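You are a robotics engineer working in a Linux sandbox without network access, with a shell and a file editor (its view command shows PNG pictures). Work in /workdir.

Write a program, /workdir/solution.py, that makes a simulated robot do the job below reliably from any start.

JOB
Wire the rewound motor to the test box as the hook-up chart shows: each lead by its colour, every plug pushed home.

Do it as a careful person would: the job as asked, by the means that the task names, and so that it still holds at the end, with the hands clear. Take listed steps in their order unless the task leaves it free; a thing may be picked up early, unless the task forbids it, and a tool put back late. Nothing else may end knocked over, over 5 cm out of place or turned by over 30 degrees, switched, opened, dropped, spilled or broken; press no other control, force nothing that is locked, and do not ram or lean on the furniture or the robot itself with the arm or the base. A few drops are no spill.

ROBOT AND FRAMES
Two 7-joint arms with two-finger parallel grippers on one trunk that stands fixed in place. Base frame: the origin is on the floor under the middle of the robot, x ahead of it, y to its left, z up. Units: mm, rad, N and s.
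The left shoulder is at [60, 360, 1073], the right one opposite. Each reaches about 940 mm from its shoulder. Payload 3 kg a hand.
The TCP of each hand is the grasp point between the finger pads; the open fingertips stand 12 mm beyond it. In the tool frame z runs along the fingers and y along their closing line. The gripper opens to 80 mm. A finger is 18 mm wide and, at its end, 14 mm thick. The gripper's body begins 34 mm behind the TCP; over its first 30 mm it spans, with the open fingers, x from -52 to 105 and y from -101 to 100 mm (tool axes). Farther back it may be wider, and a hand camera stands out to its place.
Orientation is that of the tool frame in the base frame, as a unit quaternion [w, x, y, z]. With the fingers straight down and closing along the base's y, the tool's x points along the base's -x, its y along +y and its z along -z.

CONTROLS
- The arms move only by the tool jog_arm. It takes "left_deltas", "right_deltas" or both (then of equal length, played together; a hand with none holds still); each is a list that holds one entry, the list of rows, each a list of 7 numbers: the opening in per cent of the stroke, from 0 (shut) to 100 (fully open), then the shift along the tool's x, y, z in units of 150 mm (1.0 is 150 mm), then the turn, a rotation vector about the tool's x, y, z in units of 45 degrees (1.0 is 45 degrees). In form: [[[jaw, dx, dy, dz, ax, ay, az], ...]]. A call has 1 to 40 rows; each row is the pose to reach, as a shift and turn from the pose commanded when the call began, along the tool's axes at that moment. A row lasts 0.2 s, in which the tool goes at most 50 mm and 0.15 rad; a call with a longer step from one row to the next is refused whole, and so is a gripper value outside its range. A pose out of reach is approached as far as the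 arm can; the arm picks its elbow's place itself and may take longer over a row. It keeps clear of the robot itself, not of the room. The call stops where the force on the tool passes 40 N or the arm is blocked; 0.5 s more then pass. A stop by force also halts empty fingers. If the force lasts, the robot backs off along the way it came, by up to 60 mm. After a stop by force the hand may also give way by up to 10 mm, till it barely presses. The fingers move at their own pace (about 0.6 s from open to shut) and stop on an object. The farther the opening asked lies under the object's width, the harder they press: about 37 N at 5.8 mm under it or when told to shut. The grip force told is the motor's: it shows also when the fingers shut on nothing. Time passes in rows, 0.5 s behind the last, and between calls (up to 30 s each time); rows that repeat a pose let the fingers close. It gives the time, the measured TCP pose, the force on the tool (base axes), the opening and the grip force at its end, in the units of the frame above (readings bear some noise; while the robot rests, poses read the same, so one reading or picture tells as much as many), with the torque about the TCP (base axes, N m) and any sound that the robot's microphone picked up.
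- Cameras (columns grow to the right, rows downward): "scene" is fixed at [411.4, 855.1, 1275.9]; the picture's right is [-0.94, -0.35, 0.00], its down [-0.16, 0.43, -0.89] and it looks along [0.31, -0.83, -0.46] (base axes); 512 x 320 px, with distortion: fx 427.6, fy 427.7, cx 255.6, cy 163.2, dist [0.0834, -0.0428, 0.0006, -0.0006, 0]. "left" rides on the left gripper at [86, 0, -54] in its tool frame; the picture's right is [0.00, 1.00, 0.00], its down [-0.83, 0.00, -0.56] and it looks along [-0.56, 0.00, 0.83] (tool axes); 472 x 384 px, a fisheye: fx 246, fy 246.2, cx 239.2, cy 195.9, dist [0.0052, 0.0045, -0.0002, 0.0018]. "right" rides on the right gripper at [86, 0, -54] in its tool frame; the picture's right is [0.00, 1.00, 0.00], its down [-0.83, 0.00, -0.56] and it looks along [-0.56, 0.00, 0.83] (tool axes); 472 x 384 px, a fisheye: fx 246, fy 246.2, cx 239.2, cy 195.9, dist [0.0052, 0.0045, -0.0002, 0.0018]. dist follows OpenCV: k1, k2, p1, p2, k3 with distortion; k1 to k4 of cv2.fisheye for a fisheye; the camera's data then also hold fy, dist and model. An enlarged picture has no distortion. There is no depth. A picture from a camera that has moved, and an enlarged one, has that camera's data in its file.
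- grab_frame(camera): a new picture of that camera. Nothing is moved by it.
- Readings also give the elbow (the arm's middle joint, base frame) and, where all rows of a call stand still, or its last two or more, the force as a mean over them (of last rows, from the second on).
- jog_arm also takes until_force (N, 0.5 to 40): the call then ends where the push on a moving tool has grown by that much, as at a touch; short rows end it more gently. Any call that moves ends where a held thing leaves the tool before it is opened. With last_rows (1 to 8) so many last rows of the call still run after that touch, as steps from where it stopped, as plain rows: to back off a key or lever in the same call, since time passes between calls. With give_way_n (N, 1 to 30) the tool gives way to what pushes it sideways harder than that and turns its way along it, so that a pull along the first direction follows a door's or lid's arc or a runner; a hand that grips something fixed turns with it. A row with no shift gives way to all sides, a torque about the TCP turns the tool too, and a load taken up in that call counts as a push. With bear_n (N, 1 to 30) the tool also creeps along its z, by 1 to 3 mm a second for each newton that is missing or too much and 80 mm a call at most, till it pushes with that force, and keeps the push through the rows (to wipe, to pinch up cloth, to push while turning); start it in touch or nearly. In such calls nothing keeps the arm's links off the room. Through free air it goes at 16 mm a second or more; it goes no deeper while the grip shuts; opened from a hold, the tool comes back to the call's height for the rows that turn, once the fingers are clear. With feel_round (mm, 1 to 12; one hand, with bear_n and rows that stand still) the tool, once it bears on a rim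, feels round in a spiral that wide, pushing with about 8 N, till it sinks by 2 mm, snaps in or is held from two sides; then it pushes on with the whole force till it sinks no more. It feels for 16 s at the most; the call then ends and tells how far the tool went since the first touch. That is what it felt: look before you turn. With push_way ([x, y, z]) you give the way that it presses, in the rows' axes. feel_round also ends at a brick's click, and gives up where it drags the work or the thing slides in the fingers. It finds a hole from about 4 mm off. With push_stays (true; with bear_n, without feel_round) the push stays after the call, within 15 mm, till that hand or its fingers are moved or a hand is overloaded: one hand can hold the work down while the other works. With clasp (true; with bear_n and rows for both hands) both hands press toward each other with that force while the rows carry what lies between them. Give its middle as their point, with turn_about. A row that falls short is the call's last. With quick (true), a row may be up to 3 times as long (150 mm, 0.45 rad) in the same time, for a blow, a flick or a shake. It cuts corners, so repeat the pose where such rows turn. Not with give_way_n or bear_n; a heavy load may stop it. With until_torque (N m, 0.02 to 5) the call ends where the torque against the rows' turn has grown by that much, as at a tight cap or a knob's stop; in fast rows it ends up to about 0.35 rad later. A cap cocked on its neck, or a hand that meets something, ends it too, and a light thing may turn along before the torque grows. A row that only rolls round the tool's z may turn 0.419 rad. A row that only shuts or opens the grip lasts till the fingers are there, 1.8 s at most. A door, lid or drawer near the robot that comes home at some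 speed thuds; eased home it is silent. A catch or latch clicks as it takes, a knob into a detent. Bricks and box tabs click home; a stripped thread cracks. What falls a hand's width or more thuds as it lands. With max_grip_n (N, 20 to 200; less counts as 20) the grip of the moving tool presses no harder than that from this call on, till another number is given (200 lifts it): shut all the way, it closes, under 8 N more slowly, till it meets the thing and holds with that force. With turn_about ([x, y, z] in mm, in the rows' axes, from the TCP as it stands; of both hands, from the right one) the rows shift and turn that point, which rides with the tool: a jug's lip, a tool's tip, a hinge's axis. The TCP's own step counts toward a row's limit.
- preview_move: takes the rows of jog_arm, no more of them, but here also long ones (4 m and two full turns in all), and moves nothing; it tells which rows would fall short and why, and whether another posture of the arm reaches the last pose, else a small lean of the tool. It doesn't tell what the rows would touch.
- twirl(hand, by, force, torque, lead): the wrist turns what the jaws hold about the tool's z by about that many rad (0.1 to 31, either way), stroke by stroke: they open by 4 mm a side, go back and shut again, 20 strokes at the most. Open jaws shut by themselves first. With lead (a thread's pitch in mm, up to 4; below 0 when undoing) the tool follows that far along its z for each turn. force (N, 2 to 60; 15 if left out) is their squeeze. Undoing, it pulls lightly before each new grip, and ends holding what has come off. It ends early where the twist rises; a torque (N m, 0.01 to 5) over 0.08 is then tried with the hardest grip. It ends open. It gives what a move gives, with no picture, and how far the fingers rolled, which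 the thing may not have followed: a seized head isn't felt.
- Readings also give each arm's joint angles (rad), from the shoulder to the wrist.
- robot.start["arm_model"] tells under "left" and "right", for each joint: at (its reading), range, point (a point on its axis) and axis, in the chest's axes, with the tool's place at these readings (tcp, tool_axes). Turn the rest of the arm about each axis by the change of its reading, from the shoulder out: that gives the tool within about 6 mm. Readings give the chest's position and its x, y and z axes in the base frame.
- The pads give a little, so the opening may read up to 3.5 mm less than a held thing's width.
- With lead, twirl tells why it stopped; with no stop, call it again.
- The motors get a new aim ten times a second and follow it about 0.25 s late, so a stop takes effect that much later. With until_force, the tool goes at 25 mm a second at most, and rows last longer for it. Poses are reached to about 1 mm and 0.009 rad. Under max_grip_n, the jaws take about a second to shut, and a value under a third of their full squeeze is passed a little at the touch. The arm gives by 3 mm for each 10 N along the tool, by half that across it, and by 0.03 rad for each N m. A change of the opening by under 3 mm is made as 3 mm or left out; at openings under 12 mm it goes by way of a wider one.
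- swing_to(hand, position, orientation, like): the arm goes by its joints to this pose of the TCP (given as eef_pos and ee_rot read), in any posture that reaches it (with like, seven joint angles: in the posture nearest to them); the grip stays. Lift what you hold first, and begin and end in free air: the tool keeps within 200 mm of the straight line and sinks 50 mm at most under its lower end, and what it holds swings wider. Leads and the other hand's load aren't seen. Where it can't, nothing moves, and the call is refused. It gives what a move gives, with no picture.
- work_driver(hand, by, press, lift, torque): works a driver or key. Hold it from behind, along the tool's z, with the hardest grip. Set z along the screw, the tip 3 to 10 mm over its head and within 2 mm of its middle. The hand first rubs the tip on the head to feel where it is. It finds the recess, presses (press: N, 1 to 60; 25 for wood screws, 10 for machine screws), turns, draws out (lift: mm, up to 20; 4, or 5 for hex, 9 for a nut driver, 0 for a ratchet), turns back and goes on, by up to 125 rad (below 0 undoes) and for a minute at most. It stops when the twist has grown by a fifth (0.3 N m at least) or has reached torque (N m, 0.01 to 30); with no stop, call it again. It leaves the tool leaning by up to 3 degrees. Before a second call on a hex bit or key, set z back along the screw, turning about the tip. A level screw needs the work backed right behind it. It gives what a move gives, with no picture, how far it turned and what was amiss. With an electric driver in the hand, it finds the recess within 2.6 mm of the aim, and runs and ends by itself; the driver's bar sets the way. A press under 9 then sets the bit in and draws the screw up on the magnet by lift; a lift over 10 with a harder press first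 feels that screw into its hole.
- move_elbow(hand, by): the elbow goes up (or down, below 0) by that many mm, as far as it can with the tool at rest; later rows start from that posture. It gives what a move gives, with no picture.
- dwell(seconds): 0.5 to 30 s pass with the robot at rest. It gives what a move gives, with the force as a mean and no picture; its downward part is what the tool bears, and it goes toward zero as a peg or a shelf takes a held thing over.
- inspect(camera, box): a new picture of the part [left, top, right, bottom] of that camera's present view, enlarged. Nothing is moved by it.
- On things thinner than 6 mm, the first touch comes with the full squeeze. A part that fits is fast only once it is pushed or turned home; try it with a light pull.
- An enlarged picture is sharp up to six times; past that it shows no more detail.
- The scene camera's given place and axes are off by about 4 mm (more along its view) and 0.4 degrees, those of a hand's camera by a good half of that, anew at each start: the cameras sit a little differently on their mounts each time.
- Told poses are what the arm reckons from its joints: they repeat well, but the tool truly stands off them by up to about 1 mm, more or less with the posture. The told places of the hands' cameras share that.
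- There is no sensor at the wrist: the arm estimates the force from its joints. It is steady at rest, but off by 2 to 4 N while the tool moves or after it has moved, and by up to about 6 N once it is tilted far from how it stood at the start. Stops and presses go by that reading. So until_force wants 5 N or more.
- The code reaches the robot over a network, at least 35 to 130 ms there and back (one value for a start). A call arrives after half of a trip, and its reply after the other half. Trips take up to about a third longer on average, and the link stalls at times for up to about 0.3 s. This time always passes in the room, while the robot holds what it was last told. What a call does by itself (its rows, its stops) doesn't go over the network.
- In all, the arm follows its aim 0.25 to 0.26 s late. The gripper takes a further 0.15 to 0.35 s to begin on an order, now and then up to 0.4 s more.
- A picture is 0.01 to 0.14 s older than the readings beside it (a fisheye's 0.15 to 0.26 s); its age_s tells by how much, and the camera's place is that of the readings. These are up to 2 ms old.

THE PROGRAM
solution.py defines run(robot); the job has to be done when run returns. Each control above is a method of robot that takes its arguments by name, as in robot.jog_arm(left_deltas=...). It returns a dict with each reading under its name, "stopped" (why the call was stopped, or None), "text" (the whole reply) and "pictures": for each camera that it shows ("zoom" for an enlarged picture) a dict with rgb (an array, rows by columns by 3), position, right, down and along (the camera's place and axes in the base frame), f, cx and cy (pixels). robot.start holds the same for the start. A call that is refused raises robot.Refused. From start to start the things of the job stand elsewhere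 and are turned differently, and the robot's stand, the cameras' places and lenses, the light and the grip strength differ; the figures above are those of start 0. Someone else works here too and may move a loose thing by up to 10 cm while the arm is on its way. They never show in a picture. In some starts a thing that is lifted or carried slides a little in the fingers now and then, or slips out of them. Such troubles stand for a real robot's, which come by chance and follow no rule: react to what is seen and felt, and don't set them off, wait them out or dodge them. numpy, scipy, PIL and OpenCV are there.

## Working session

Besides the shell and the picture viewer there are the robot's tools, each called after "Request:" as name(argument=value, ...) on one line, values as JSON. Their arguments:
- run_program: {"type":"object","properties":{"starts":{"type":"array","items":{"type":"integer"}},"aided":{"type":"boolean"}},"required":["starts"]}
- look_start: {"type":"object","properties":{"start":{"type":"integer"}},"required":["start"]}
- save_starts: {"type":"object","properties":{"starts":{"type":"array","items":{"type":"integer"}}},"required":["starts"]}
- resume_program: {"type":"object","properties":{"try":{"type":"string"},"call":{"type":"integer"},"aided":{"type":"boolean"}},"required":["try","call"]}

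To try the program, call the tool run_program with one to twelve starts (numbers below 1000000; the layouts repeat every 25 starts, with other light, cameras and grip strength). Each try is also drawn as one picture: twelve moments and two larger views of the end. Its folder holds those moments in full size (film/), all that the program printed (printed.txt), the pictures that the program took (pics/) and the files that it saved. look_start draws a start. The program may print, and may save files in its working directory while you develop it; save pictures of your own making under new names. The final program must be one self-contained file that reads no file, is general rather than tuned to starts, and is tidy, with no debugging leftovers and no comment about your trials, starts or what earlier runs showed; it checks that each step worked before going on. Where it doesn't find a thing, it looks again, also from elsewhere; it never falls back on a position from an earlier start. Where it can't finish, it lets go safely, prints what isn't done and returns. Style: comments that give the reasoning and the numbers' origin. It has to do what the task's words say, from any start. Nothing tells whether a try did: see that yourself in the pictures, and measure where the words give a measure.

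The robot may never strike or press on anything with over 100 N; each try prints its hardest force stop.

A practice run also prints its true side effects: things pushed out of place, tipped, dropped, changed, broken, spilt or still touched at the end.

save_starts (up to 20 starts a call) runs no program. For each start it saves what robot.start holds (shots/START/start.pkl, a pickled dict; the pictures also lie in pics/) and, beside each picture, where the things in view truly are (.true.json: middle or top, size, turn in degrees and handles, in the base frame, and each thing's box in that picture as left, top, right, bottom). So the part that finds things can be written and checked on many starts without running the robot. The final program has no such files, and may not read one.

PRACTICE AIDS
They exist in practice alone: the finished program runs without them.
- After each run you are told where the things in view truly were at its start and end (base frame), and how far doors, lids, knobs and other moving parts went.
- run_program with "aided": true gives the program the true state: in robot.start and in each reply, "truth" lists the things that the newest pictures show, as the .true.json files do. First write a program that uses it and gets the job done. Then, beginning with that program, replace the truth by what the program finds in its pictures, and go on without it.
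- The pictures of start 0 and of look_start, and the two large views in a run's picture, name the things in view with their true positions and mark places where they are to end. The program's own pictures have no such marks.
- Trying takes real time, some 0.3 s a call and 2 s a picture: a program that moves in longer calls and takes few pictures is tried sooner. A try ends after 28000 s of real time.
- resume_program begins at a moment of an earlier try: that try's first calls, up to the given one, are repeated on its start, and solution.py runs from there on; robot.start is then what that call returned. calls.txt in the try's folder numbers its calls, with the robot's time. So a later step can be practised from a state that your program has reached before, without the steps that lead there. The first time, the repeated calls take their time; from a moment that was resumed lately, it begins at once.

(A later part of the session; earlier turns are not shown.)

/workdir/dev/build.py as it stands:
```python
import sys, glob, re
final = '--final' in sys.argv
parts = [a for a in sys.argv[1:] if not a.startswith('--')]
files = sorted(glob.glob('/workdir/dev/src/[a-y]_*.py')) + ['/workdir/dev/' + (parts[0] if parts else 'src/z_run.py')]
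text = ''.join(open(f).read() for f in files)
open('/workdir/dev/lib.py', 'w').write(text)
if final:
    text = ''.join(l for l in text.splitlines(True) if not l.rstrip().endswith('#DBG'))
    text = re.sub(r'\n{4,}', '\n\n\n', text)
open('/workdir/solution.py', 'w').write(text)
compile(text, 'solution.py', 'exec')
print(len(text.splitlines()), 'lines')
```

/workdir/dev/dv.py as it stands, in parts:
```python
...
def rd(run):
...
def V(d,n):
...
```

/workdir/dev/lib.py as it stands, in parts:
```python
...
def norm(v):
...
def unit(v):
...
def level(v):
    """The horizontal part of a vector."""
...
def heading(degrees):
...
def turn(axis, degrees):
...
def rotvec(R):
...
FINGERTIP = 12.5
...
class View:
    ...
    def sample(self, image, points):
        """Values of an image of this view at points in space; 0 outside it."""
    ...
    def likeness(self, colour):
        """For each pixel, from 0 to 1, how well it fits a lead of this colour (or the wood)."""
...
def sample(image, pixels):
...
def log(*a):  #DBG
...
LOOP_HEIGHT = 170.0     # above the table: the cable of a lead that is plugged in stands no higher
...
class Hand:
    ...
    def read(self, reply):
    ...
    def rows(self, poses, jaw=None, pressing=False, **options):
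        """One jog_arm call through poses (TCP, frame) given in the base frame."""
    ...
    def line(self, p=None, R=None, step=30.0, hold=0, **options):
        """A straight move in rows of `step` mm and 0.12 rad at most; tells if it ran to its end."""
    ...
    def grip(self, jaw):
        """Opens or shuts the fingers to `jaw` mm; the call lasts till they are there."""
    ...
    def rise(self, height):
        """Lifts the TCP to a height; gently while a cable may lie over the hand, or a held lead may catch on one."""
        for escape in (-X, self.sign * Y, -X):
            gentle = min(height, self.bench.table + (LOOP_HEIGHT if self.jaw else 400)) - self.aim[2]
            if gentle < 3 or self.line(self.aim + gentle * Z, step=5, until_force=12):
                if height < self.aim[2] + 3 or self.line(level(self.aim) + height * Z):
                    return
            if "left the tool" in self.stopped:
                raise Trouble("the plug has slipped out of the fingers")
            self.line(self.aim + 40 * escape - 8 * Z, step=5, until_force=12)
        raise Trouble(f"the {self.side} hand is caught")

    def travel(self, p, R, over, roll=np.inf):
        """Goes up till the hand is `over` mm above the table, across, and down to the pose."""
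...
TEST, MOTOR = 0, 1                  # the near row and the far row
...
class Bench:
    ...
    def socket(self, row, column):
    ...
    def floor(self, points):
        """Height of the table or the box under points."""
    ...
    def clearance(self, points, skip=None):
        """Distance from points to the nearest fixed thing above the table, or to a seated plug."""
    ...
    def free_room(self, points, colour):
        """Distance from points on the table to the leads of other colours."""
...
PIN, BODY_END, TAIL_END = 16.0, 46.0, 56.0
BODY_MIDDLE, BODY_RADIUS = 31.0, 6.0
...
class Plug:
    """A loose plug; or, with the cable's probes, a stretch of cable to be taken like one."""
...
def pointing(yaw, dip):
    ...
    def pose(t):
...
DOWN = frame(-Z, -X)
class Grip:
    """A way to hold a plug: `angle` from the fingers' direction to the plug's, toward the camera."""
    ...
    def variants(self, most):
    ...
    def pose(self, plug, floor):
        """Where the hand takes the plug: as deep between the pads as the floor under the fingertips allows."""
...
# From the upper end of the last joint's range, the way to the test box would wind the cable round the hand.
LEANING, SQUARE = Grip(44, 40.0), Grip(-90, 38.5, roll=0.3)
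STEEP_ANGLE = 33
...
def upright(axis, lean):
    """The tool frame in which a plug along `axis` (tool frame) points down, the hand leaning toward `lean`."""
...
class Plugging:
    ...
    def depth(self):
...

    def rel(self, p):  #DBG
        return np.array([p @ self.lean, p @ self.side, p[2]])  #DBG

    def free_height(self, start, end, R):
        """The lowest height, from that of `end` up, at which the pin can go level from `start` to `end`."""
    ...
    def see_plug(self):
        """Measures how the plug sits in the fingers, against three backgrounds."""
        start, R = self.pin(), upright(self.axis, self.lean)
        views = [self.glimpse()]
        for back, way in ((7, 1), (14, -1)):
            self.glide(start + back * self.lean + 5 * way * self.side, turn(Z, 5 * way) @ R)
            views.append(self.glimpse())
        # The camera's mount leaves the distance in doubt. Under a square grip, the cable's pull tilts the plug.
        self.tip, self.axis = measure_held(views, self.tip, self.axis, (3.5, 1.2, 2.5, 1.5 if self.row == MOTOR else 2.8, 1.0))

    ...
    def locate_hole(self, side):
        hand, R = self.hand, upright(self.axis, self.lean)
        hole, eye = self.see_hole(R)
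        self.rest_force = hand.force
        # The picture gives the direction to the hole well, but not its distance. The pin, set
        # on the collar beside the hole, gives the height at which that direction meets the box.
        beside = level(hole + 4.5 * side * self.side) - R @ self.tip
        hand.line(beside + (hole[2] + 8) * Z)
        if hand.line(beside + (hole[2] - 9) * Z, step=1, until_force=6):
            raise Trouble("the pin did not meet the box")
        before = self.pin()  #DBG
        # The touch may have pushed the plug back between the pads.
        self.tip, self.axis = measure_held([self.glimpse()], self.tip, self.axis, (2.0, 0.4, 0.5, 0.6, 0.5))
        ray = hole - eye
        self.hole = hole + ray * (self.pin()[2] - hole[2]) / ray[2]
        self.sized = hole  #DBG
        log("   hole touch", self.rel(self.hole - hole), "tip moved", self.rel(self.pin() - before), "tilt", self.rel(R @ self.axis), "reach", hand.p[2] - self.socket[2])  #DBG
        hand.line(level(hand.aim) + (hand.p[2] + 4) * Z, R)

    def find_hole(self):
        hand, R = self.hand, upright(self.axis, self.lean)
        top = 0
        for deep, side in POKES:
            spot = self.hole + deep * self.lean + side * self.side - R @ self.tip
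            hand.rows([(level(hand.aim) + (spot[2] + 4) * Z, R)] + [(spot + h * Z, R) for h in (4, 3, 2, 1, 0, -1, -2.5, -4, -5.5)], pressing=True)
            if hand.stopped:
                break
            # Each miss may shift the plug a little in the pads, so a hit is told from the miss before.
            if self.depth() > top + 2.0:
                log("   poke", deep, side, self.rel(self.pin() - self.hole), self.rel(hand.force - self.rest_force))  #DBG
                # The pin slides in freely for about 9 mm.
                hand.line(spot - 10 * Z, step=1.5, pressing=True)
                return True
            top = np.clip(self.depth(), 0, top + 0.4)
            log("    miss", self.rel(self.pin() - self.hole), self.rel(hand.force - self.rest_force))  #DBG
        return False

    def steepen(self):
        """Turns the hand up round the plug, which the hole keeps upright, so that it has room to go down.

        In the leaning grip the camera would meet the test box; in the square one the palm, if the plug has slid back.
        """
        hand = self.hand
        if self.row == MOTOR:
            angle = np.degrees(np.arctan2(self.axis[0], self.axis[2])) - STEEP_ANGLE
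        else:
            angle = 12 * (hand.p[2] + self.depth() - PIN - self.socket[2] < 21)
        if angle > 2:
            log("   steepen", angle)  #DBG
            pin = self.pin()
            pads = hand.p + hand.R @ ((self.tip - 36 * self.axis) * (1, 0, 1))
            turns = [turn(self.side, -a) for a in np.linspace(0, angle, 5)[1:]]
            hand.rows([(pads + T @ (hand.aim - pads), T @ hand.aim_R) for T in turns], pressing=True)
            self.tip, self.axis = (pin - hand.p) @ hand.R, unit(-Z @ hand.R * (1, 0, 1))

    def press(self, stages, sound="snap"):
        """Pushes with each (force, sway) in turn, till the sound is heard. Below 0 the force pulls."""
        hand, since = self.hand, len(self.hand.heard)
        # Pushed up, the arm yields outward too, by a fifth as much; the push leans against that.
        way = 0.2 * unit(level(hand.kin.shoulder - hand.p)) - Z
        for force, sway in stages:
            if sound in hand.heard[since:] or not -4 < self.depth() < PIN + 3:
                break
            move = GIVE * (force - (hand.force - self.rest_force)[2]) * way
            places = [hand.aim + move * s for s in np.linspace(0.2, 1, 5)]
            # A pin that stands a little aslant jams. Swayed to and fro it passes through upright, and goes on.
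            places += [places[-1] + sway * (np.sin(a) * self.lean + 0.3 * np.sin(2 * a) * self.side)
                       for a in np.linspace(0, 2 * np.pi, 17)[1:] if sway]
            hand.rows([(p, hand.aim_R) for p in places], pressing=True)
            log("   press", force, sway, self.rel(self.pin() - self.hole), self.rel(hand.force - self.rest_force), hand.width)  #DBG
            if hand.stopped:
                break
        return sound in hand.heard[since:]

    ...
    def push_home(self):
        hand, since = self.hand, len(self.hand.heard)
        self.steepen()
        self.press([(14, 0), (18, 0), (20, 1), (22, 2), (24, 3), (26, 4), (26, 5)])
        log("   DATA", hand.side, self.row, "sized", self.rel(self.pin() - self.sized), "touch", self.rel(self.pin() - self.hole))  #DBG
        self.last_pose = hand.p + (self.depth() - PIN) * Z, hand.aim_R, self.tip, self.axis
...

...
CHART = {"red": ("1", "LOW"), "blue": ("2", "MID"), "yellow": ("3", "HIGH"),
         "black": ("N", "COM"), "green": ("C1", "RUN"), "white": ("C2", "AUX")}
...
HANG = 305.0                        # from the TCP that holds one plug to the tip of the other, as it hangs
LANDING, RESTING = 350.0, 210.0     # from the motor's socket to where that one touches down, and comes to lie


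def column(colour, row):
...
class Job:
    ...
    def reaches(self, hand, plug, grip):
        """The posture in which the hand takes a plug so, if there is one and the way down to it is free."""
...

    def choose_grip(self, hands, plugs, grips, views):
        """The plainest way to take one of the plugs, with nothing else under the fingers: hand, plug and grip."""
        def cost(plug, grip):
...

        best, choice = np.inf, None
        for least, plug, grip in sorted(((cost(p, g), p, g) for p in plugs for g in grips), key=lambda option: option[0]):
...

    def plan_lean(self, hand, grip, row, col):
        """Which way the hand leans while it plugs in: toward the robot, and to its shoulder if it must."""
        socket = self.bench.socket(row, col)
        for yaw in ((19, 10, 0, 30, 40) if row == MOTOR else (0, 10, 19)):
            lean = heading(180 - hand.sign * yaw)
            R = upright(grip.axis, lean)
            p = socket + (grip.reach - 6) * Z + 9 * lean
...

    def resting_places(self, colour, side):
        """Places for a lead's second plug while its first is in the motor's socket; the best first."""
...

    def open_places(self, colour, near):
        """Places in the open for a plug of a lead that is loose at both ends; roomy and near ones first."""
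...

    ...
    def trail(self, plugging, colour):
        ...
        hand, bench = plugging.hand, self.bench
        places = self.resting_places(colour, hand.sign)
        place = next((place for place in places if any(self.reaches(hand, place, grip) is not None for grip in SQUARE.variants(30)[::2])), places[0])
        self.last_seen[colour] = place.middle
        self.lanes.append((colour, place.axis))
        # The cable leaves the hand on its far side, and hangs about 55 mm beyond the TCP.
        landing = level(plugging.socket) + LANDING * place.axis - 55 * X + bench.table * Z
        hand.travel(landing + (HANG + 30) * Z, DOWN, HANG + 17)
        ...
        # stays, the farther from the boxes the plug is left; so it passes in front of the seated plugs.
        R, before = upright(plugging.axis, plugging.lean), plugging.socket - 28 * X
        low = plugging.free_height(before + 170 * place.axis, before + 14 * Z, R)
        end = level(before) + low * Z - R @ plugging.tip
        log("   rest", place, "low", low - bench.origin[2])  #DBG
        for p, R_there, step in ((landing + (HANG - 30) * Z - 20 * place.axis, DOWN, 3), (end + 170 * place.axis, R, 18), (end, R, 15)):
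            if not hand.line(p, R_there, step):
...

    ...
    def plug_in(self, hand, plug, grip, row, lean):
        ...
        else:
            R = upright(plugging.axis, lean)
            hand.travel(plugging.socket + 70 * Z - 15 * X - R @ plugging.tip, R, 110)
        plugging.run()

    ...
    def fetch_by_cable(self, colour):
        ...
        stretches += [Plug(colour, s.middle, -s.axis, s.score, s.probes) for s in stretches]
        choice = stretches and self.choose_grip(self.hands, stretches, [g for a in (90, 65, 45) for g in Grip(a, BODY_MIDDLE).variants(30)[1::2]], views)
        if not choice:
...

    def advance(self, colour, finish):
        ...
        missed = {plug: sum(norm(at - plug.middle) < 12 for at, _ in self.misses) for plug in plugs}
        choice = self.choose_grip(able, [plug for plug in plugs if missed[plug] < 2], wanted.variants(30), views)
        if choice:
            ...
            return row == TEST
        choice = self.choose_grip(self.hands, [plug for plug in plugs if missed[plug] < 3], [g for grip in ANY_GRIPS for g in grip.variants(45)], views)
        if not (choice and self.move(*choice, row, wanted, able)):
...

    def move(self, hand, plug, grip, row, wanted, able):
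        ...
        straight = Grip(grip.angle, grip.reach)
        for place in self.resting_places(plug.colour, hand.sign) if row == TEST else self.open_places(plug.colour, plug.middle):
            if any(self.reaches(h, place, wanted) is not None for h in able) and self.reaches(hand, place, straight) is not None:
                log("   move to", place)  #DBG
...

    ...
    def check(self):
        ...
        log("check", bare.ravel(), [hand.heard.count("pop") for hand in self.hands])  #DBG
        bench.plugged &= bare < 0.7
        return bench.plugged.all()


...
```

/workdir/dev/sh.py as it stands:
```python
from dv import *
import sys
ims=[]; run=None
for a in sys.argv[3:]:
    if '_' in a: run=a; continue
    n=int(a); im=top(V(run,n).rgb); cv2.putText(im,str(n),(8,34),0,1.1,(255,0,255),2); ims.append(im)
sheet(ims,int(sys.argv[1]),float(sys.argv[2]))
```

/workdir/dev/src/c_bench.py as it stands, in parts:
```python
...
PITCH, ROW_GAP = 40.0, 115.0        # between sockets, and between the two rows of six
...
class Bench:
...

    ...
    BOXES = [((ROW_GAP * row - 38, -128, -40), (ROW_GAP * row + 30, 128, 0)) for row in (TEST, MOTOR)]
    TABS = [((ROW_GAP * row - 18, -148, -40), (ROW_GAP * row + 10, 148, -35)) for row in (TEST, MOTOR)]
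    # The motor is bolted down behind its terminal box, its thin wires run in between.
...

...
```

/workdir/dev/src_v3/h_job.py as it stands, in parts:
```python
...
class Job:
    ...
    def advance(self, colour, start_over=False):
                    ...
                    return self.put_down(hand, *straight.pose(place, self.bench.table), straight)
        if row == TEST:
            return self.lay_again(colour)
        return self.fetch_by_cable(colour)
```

View /workdir/dev/m1.png

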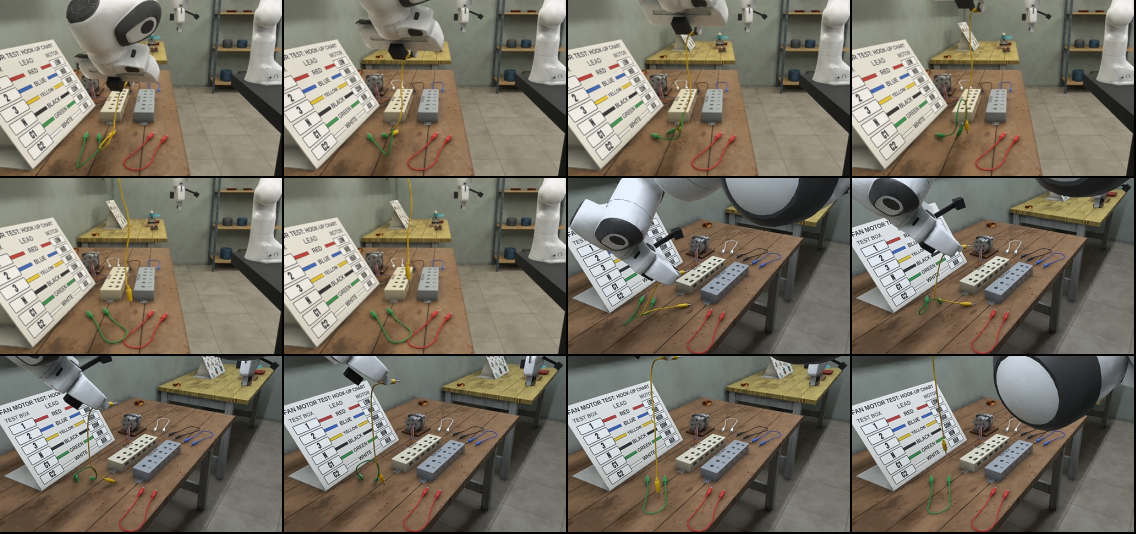

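```bash
cd /workdir/dev; f=../runs/028_start53/printed.txt; sed -n '/picture 10 /,/picture 16 /p' $f | sed -E 's/stopped in row ([0-9]+).*got/touch \1/' | cut -c1-170; sed -n '/picture 208 /,/picture 215 /p' $f | sed -E 's/stopped in row ([0-9]+).*got/touch \1/' | cut -c1-170; grep -E "gripped" $f | cut -c1-30 | tr '\n' ';'; python3 sh.py 4 0.55 028_start53 15 206 208 209 210 213 214 223
```

```text
   picture 10 right t 48.8
   close <black [ 680.7 -205.2  724.9] yaw 98 dip -0 s 0.91>
   gripped 11.1 z 0.34 [0.02 0.91 0.05 1.65 0.99 0.97 0.72]
   prior [19.87 -0.   35.86] [0.69 0.   0.72]
   rest <black [ 686.7 -174.3  724.9] yaw -110 dip -0 s 1.00> low 14.0
   trailed [-0.44  0.5  -0.33] [ 0.78  0.94 -0.25  1.72  0.22 -0.24  0.15]
   picture 11 right t 81.2
   picture 12 right t 82.9
   picture 13 right t 84.7
   held [ 0.16  2.19  1.06  0.24  0.58 -0.  ] q 6.72 tip [20.84  2.56 35.14]
   picture 14 right t 87.2
   socket [-1.88  1.95 -0.3 ] clear 0.65
   stopped right [753.7  13.  798.1] touch 12 [ 2.3 -2.6  1.4]
   picture 15 right t 91.1
   held [-0.12 -0.28  0.24  0.05 -0.1  -0.  ] q 7.08 tip [20.96  2.22 34.87]
   hole touch [-0.44 -0.01 -0.14] tip moved [0.27 0.35 0.12] tilt [ 0.  0. -1.] reach 39.2
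   poke 0 0 [-0.28  0.2  -4.15] [-4.61  1.06  5.5 ]
   stopped right [752.9  16.8 790. ] stopped in row 3 (right hand): the force on the tool passed its limit at 40 N (the readings are from after the stop); the commanded p
   steepen 11.12
   press 14 0 [  1.19  -0.13 -10.67] [-2.9   1.42 10.7 ] 11.1
   press 18 0 [  1.21  -0.37 -13.76] [-3.36  2.85 12.  ] 11.1
    heard: snap
   press 20 1 [  1.79  -0.28 -16.04] [-0.76  3.01 15.5 ] 11.1
   DATA right 1 sized [  1.36  -0.28 -16.18] touch [  1.79  -0.28 -16.04]
===== black 0 False
   picture 16 right t 120.4
   picture 208 left t 1663.0
   close <green [665.8 261.3 724.9] yaw 99 dip -0 s 0.68>
   picture 209 left t 1664.4
   close <green [666.9 278.2 724.9] yaw 106 dip -0 s 0.65>
   picture 210 left t 1665.4
   close <green [663.4 268.8 724.9] yaw 98 dip -0 s 0.69>
   gripped 11.4 z 0.1 [-0.68  1.11  0.89  1.82 -1.17  0.85 -3.48]
   prior [-38.31   0.     7.6 ] [-1.  0.  0.]
   picture 211 left t 1682.6
   picture 212 left t 1684.3
   picture 213 left t 1686.1
   held [ 5.68 -2.23  0.57  0.66  1.01 -0.  ] q 1.3 tip [-43.99   1.61   6.63]
   picture 214 left t 1688.7
   socket [-3.94  4.7   0.98] clear 0.63
With the green lead, the pin did not meet the box; looking again.
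===== green 0 True
   picture 215 left t 1729.6
   gripped 11.1 z 0.34 [0.02 0;   gripped 11.4 z -0.16 [-0.06;   gripped 16.8 z -0.4 [ 0.27 ;   gripped 11.1 z -2.24 [0.07 ;   gripped 11.4 z -1.68 [-0.31;   gripped 11.4 z -0.4 [ 0.26 ;   gripped 11.4 z 0.5 [-0.36  ;   gripped 11.1 z -0.26 [-0.05;   gripped 11.4 z 0.44 [-0.08 ;   gripped 11.4 z -0.23 [0.19 ;   gripped 11.4 z 0.24 [ 0.99 ;   gripped 11.7 z 3.6 [ 0.28  ;   gripped 12.0 z -0.23 [0.09 ;   gripped 11.1 z 0.14 [0.02 0;   gripped 11.1 z 0.1 [-0.48  ;   gripped 10.8 z 6.47 [ 0.42 ;   gripped 11.4 z 0.1 [-0.68  ;   gripped 12.3 z 0.0 [-0.41  ;   gripped 11.1 z 0.3 [-0.37  ;   gripped 11.4 z -0.3 [ 0.29 ;
```

View /workdir/dev/m1.png

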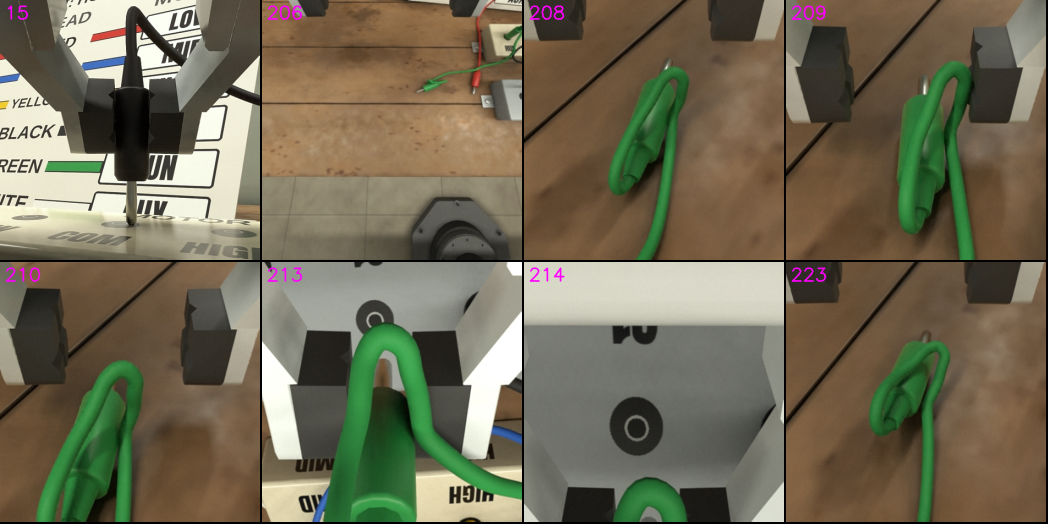

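```bash
cd /workdir/dev; python3 - <<'E'
def sub(path, old, new):
    s=open(path).read(); assert s.count(old)==1, (path, old[:60], s.count(old)); open(path,'w').write(s.replace(old,new))
def between(path, a, b, new):
    s=open(path).read(); i=s.index(a); j=s.index(b,i) if b else len(s); open(path,'w').write(s[:i]+new+s[j:])
sub('src/f_grips.py','Grip(44, 40.0)','Grip(44, 41.0)')
p='src/g_insert.py'
sub(p,'''    def rel(self, p):  #DBG''','''    def attitude(self):
        """The tool frame for the way in. Two degrees off upright, the leaning grip's camera clears the test box."""
        return turn(self.side, -2 * (self.row == MOTOR)) @ upright(self.axis, self.lean)

    def rel(self, p):  #DBG''')
sub(p,"start, R = self.pin(), upright(self.axis, self.lean)","start, R = self.pin(), self.attitude()")
sub(p,'''        hand, R = self.hand, upright(self.axis, self.lean)
        hole, eye''','''        hand, R = self.hand, self.attitude()
        hole, eye''')
sub(p,'''        hand, R = self.hand, upright(self.axis, self.lean)
        top = 0''','''        hand, R = self.hand, self.attitude()
        top = 0''')
sub(p,'''                # The pin slides in freely for about 9 mm.
                hand.line(spot - 10 * Z, step=1.5, pressing=True)
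''','')
between(p,'    def steepen(self):','    def press(self','''    def sink(self):
        """Slides the pin in as far as it goes freely, 10 mm, and turns the hand up round the plug to make room.

        In the leaning grip the camera would meet the test box; in the square one the palm, if the plug has slid back.
        """
        hand = self.hand
        if self.row == MOTOR:
            angle = max(np.degrees(np.arccos(-hand.aim_R[2, 2])) - STEEP_ANGLE, 0)
        else:
            angle = 12 * (hand.p[2] + self.depth() - PIN - self.socket[2] < 21)
        log("   steepen", angle)  #DBG
        pin, pads = self.pin(), hand.p + hand.R @ ((self.tip - 36 * self.axis) * (1, 0, 1))
        steps = [(turn(self.side, -part * angle), down) for part, down in ((0.05, 1.5), (0.1, 3), (0.2, 4.5), (0.45, 4.5), (0.7, 4.5), (1, 4.5))]
        before = hand.p[2]
        hand.rows([(pads + T @ (hand.aim - pads) - down * Z, T @ hand.aim_R) for T, down in steps], pressing=True)
        if angle > 1:       # the hole has kept the plug upright
            self.axis = unit(-Z @ hand.R * (1, 0, 1))
            self.tip = self.tip @ (hand.R.T @ steps[-1][0] @ hand.R).T * 0 + (pin + PADS_SHIFT - hand.p) @ hand.R

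''')
sub(p,'''        pin, pads = self.pin(), hand.p + hand.R @ ((self.tip - 36 * self.axis) * (1, 0, 1))
''','''        pivot = (self.tip - 36 * self.axis) * (1, 0, 1)       # the middle of the pads' hold
        pads = hand.p + hand.R @ pivot
        stem = self.pin() - pads
''')
sub(p,'''        before = hand.p[2]
''','')
sub(p,'''        if angle > 1:       # the hole has kept the plug upright
            self.axis = unit(-Z @ hand.R * (1, 0, 1))
            self.tip = self.tip @ (hand.R.T @ steps[-1][0] @ hand.R).T * 0 + (pin + PADS_SHIFT - hand.p) @ hand.R
''','''        # The hole has kept the plug upright.
        self.tip, self.axis = pivot + stem @ hand.R, unit(-Z @ hand.R * (1, 0, 1))
''')
sub(p,"        self.steepen()\n","        self.sink()\n")

p='src/h_job.py'
sub(p,'''LANDING, RESTING = 350.0, 210.0     # from the motor's socket to where that one touches down, and comes to lie
''','''SHEDDING = 470.0                    # lifted this high, a lead lets go of one that it was hooked into
LANDING = 350.0                     # from the motor's socket to where the hanging plug is to touch down
# How far from that socket it comes to lie, and the best way there (degrees from straight ahead), for the
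# middle sockets and those farther out. Beyond the box's end the cable arches wider; the last two ways part.
RESTING = ((228.0, 110.0), (168.0, 114.0), (150.0, 96.0))
''')
between(p,'    def resting_places(','    def open_places(','''    def resting_places(self, colour, side, trailed):
        """Places for a lead's second plug while its first is in the motor's socket, with the way there; the best first."""
        bench, col = self.bench, column(colour, MOTOR)
        distance, liked = RESTING[int(abs(col - 2.5))]
        distance, veer = (distance, 20) if trailed else (max(distance, 200), 0)     # the arching cable turns a trailed plug
        angles = np.arange(80, 131, 4.0)
        foot = level(bench.socket(MOTOR, col)) + (bench.table + BODY_RADIUS) * Z
        ways = heading(side * angles)
        spots, lanes = foot + distance * ways, foot + ways[:, None] * np.arange(distance - 30, LANDING, 15)[:, None]
        room = bench.free_room(lanes, colour)
        worth = np.minimum(room[:, :5].min(1), 45) + 0.4 * np.minimum(room, 35).mean(1) + np.minimum(bench.clearance(spots), 70)
        worth -= 1.2 * np.abs(angles - liked) + sum(40 * (norm(ways - way) < 0.15) for lead, way in self.lanes if lead == colour)
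        return [(Plug(colour, spots[k], heading(side * (angles[k] + veer))), ways[k]) for k in np.argsort(-worth)]

''')
sub(p,'''        places = self.resting_places(colour, hand.sign)
        place = next((place for place in places if any(self.reaches(hand, place, grip) is not None for grip in SQUARE.variants(30)[::2])), places[0])
        self.last_seen[colour] = place.middle
        self.lanes.append((colour, place.axis))
''','''        places = self.resting_places(colour, hand.sign, trailed=True)
        place, way = next(((place, way) for place, way in places
                           if any(self.reaches(hand, place, grip) is not None for grip in SQUARE.variants(30)[::2])), places[0])
        self.last_seen[colour] = place.middle
        self.lanes.append((colour, way))
        hand.rise(bench.table + SHEDDING)
''')
sub(p,"LANDING * place.axis - 55 * X","LANDING * way - 55 * X")
sub(p,'''        R, before = upright(plugging.axis, plugging.lean), plugging.socket - 28 * X
        low = plugging.free_height(before + 170 * place.axis,''','''        R, before = plugging.attitude(), plugging.socket - 28 * X
        low = plugging.free_height(before + 170 * way,''')
sub(p,"((landing + (HANG - 30) * Z - 20 * place.axis, DOWN, 3), (end + 170 * place.axis, R, 18), (end, R, 15))","((landing + (HANG - 30) * Z - 20 * way, DOWN, 3), (end + 170 * way, R, 18), (end, R, 15))")
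sub(p,'''log("   rest", place, "low"''','''log("   rest", place, "way", np.degrees(np.arctan2(way[1], way[0])), "low"''')
sub(p,'''            R = upright(plugging.axis, lean)
            hand.travel(plugging.socket + 70''','''            R = plugging.attitude()
            hand.travel(plugging.socket + 70''')
sub(p,'''        for place in self.resting_places(plug.colour, hand.sign) if row == TEST else self.open_places(plug.colour, plug.middle):
''','''        if row == TEST:
            places = [place for place, _ in self.resting_places(plug.colour, hand.sign, trailed=False)]
        else:
            places = self.open_places(plug.colour, plug.middle)
        for place in places:
''')
sub(p,'''        socket = self.bench.socket(row, col)
        for yaw in (''','''        socket = self.bench.socket(row, col)
        if row == MOTOR and hand.sign * (col - 2.5) > 1:      # it would trail the lead through the others
            return None
        for yaw in (''')
between(p,'    def choose_grip(','        best, choice = np.inf','''    def choose_grip(self, hands, plugs, grips, views, clutter):
        """The plainest way to take one of the plugs: hand, plug and grip.

        Of the strip that a finger sweeps, leads may cover the share `clutter`: a cable covers a quarter, a plug over half.
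        """
        leads = [np.max([view.likeness(colour) for colour in CHART], 0) for view in views]

        def cost(plug, grip):
            p, R = grip.pose(plug, self.bench.floor(plug.middle))
            sweep = np.array([[(x, side * y, FINGERTIP - 3) for x in (-8, -4, 0, 4, 8) for y in np.linspace(4, grip.opening / 2 + 13, 12)]
                              for side in (-1, 1)])
            points = p + sweep @ R.T
            # What covers a place in only one picture is a cable in the air.
            covered = np.min([view.sample(image, points) for view, image in zip(views, leads)], 0)
            covered = np.average(covered, 1, norm(np.cross(points - plug.middle, plug.axis)) > 9)
            tried = sum(1 + 2 * (norm(rotvec(R.T @ R_then)) < 0.1) for at, R_then in self.misses if norm(at - plug.middle) < 12)
            return grip.cost + 6 * covered.sum() + 1 - abs(R[2, 2]) + 5 * (1 - plug.score) + tried if covered.max() < clutter else np.inf

''')
sub(p,"variants(30)[1::2]], views)","variants(30)[1::2]], views, 0.6)")
sub(p,"wanted.variants(30), views)","wanted.variants(30), views, 0.2)")
sub(p,"grip.variants(45)], views)","grip.variants(45)], views, 0.4)")
sub(p,'''        bench.plugged &= bare < 0.7
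''','''        # A plug pops as it comes out; if none was heard to, only a collar that is plainly bare counts.
        bench.plugged &= bare < (0.68 if any("pop" in hand.heard for hand in self.hands) else 0.92)
''')
sub('src/b_arm.py',"(LOOP_HEIGHT if self.jaw else 400)","(LOOP_HEIGHT if self.jaw else 380)")
E
python3 build.py; cat > e8.py <<'E'
from dv import *
import lib, re, sys
lib.log=lambda *a:None
# clutter share for the picks of earlier runs
for run in sys.argv[1:]:
    n=0; pend=None; lines=open(rd(run)[0]+'/printed.txt').read().split('\n')
    for i,l in enumerate(lines):
        if l.startswith('   picture'): n=int(l.split()[1])
        m=re.match(r'   pick (\w+) <(\w+) \[(.*?)\] yaw (\S+) dip (\S+) s (\S+)> <grip (\S+) skew (\S+) open (\S+)>',l)
        if m:
            views=[V(run,n-1),V(run,n)]; plug=Plug(m[2],np.array(m[3].split(),float),pointing(np.array(float(m[4])),np.array(float(m[5]))))
            a=int(m[7]); grip=Grip(a,{44:41,-90:38.5}.get(a,33),skew=int(m[8]))
            leads = [np.max([view.likeness(colour) for colour in CHART], 0) for view in views]
            p, R = grip.pose(plug, views[0].bench.floor(plug.middle))
            sweep = np.array([[(x, side * y, FINGERTIP - 3) for x in (-8, -4, 0, 4, 8) for y in np.linspace(4, grip.opening / 2 + 13, 12)] for side in (-1, 1)])
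            points = p + sweep @ R.T
            covered = np.min([view.sample(image, points) for view, image in zip(views, leads)], 0)
            covered = np.average(covered, 1, norm(np.cross(points - plug.middle, plug.axis)) > 9)
            res=next(x for x in lines[i+1:] if x.startswith(('   gripped','With')))
            print(n,m[2],m[7],m[8],covered,res[:60] if res[0]=='W' else res[:22])
E
python3 e8.py 028_start50 028_start53
```

```text
1469 lines
8 black 44 0 [0.03 0.02]    gripped 10.7 z 0.14
19 yellow 44 0 [0.08 0.02]    gripped 10.9 z 0.14
30 yellow -90 0 [0.12 0.  ]    gripped 10.9 z -1.9
39 black -90 0 [0. 0.]    gripped 10.9 z 0.2 
48 red 44 0 [0.02 0.04]    gripped 10.7 z 0.04
59 white 44 0 [0.08 0.  ]    gripped 10.7 z 0.24
70 green 44 0 [0.   0.08]    gripped 10.7 z 0.24
83 blue 44 0 [0.01 0.04]    gripped 10.7 z 0.24
94 blue -90 0 [0. 0.]    gripped 10.9 z 0.2 
103 green -90 0 [0.   0.68] With the green lead, something lies under the fingers beside
107 green -90 15 [0.   0.61] With the green lead, something lies under the fingers beside
111 green 65 0 [0.55 0.  ] With the green lead, something lies under the fingers beside
122 green -90 0 [0. 0.]    gripped 11.2 z 0.6 
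131 white -90 0 [0. 0.]    gripped 11.2 z 0.3 
140 red -90 0 [0. 0.]    gripped 11.2 z 0.5 
8 black 44 0 [0.03 0.02]    gripped 11.1 z 0.34
19 yellow 44 0 [0.02 0.04]    gripped 11.4 z -0.1
30 yellow -90 -30 [0.  0.2] With the yellow lead, something lies under the fingers besid
35 yellow -90 -30 [0.   0.23] With the yellow lead, something lies under the fingers besid
40 yellow -90 0 [0.   0.11]    gripped 16.8 z -0.4
51 yellow -115 0 [0.19 0.11]    gripped 11.1 z -2.2
55 yellow -90 30 [0.18 0.07]    gripped 11.4 z -1.6
73 yellow -90 0 [0.   0.07]    gripped 11.4 z -0.4
82 black -90 0 [0. 0.]    gripped 11.4 z 0.5 
91 red 44 0 [0.02 0.04]    gripped 11.1 z -0.2
102 white 44 -15 [0.12 0.  ]    gripped 11.4 z 0.44
113 green -115 -15 [0.   0.01]    gripped 11.4 z -0.2
119 green 44 15 [0.03 0.12]    gripped 11.4 z 0.24
134 green -90 -15 [0.01 0.  ]    gripped 11.7 z 3.6 
138 green 44 0 [0.11 0.02]    gripped 12.0 z -0.2
154 blue 44 0 [0.03 0.02]    gripped 11.1 z 0.14
165 blue -90 -15 [0.51 0.  ] With the blue lead, something lies under the fingers beside 
169 blue -90 0 [0.69 0.  ] With the blue lead, something lies under the fingers beside 
173 blue 65 15 [0.   0.57] With the blue lead, something lies under the fingers beside 
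184 blue -90 0 [0. 0.]    gripped 11.1 z 0.1 
193 green -90 -15 [0.32 0.  ] With the green lead, something lies under the fingers beside
197 green -90 -15 [0.28 0.  ] With the green lead, something lies under the fingers beside
202 green -65 0 [0.02 0.  ]    gripped 10.8 z 6.47
207 green -90 15 [0.1 0. ]    gripped 11.4 z 0.1 
222 green -90 15 [0.04 0.  ] With the green lead, the green plug is not where it was seen
231 green -90 30 [0.02 0.  ]    gripped 12.3 z 0.0 
241 white -90 0 [0. 0.]    gripped 11.1 z 0.3 
250 red -90 15 [0. 0.] With the red lead, something lies under the fingers beside t
254 red -90 30 [0. 0.]    gripped 11.4 z -0.3
```

```bash
cd /workdir/dev; python3 - <<'E'
def sub(path, old, new):
    s=open(path).read(); assert s.count(old)==1, (path, old[:60], s.count(old)); open(path,'w').write(s.replace(old,new))
p='e8.py'
sub(p,"leads = [np.max([view.likeness(colour) for colour in CHART], 0) for view in views]","pass")
sub(p,'''            covered = np.min([view.sample(image, points) for view, image in zip(views, leads)], 0)
            covered = np.average(covered, 1, norm(np.cross(points - plug.middle, plug.axis)) > 9)
''','''            off = norm(np.cross(points - plug.middle, plug.axis))
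            seen = {c: np.min([view.sample(view.likeness(c), points) for view in views], 0) * (off > (12 if c == plug.colour else 7)) for c in CHART}
            covered = np.average(np.max(list(seen.values()), 0), 1, off > 7)
            covered = (covered, max(seen, key=lambda c: seen[c].sum()))
''')
E
python3 e8.py 028_start50 028_start53 | cut -c1-75
```

```text
8 black 44 0 (array([0., 0.], dtype=float32), 'black')    gripped 10.7 z 0.
19 yellow 44 0 (array([0.02, 0.  ], dtype=float32), 'yellow')    gripped 10
30 yellow -90 0 (array([0., 0.], dtype=float32), 'red')    gripped 10.9 z -
39 black -90 0 (array([0., 0.], dtype=float32), 'red')    gripped 10.9 z 0.
48 red 44 0 (array([0., 0.], dtype=float32), 'red')    gripped 10.7 z 0.04
59 white 44 0 (array([0.02, 0.  ], dtype=float32), 'white')    gripped 10.7
70 green 44 0 (array([0.  , 0.02], dtype=float32), 'green')    gripped 10.7
83 blue 44 0 (array([0., 0.], dtype=float32), 'black')    gripped 10.7 z 0.
94 blue -90 0 (array([0., 0.], dtype=float32), 'red')    gripped 10.9 z 0.2
103 green -90 0 (array([0.  , 0.61], dtype=float32), 'red') With the green 
107 green -90 15 (array([0.  , 0.55], dtype=float32), 'red') With the green
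111 green 65 0 (array([0.5, 0. ], dtype=float32), 'red') With the green lea
122 green -90 0 (array([0., 0.], dtype=float32), 'red')    gripped 11.2 z 0
131 white -90 0 (array([0., 0.], dtype=float32), 'black')    gripped 11.2 z
140 red -90 0 (array([0., 0.], dtype=float32), 'red')    gripped 11.2 z 0.5
8 black 44 0 (array([0., 0.], dtype=float32), 'black')    gripped 11.1 z 0.
19 yellow 44 0 (array([0., 0.], dtype=float32), 'yellow')    gripped 11.4 z
30 yellow -90 -30 (array([0.  , 0.25], dtype=float32), 'green') With the ye
35 yellow -90 -30 (array([0.  , 0.27], dtype=float32), 'green') With the ye
40 yellow -90 0 (array([0.  , 0.18], dtype=float32), 'green')    gripped 16
51 yellow -115 0 (array([0.06, 0.14], dtype=float32), 'green')    gripped 1
55 yellow -90 30 (array([0.1 , 0.08], dtype=float32), 'green')    gripped 1
73 yellow -90 0 (array([0.  , 0.05], dtype=float32), 'white')    gripped 11
82 black -90 0 (array([0., 0.], dtype=float32), 'red')    gripped 11.4 z 0.
91 red 44 0 (array([0., 0.], dtype=float32), 'red')    gripped 11.1 z -0.2
102 white 44 -15 (array([0.02, 0.  ], dtype=float32), 'white')    gripped 1
113 green -115 -15 (array([0.  , 0.01], dtype=float32), 'black')    gripped
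119 green 44 15 (array([0.  , 0.05], dtype=float32), 'green')    gripped 11
134 green -90 -15 (array([0., 0.], dtype=float32), 'red')    gripped 11.7 z
138 green 44 0 (array([0.02, 0.  ], dtype=float32), 'red')    gripped 12.0 
154 blue 44 0 (array([0., 0.], dtype=float32), 'red')    gripped 11.1 z 0.1
165 blue -90 -15 (array([0.45, 0.  ], dtype=float32), 'white') With the blu
169 blue -90 0 (array([0.62, 0.  ], dtype=float32), 'white') With the blue 
173 blue 65 15 (array([0.  , 0.48], dtype=float32), 'white') With the blue 
184 blue -90 0 (array([0., 0.], dtype=float32), 'red')    gripped 11.1 z 0.
193 green -90 -15 (array([0.29, 0.  ], dtype=float32), 'red') With the gree
197 green -90 -15 (array([0.25, 0.  ], dtype=float32), 'red') With the gree
202 green -65 0 (array([0.01, 0.  ], dtype=float32), 'green')    gripped 10
207 green -90 15 (array([0., 0.], dtype=float32), 'red')    gripped 11.4 z 
222 green -90 15 (array([0.02, 0.  ], dtype=float32), 'green') With the gre
231 green -90 30 (array([0., 0.], dtype=float32), 'green')    gripped 12.3 
241 white -90 0 (array([0., 0.], dtype=float32), 'red')    gripped 11.1 z 0
250 red -90 15 (array([0., 0.], dtype=float32), 'red') With the red lead, s
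254 red -90 30 (array([0., 0.], dtype=float32), 'red')    gripped 11.4 z -0
```

```bash
cd /workdir/dev; python3 - <<'E'
def sub(path, old, new):
    s=open(path).read(); assert s.count(old)==1, (path, old[:60], s.count(old)); open(path,'w').write(s.replace(old,new))
def between(path, a, b, new):
    s=open(path).read(); i=s.index(a); j=s.index(b,i) if b else len(s); open(path,'w').write(s[:i]+new+s[j:])
p='src/h_job.py'
between(p,'    def choose_grip(','        best, choice = np.inf','''    def choose_grip(self, hands, plugs, grips, views, clutter):
        """The plainest way to take one of the plugs: hand, plug and grip.

        Leads may cover the share `clutter` of the strip that a finger sweeps; a cable covers a fifth, a plug half.
        """
        def cost(plug, grip):
            p, R = grip.pose(plug, self.bench.floor(plug.middle))
            points = p + np.array([(x, side * y, FINGERTIP - 3) for x in (-8, -4, 0, 4, 8) for side in (-1, 1)
                                   for y in np.linspace(4, grip.opening / 2 + 13, 12)]) @ R.T
            off = norm(np.cross(points - plug.middle, plug.axis))
            # What covers a place in only one picture is a cable in the air.
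            seen = [np.min([view.sample(view.likeness(colour), points) for view in views], 0) * (colour != plug.colour or off > 12)
                    for colour in CHART]
            covered = 2 * np.max(seen, 0)[off > 7].mean()
            tried = sum(1 + 2 * (norm(rotvec(R.T @ R_then)) < 0.1) for at, R_then in self.misses if norm(at - plug.middle) < 12)
            return grip.cost + 6 * covered + 1 - abs(R[2, 2]) + 5 * (1 - plug.score) + tried if covered < clutter else np.inf

''')
sub(p,"views, 0.6)","views, 0.5)")
sub(p,"views, 0.2)","views, 0.13)")
sub(p,"views, 0.4)","views, 0.35)")
sub('src/c_bench.py',"((ROW_GAP * row - 18, -148, -40), (ROW_GAP * row + 10, 148, -35))","((ROW_GAP * row - 21, -152, -40), (ROW_GAP * row + 13, 152, -33))")
E
python3 build.py
```

```text
1468 lines
```

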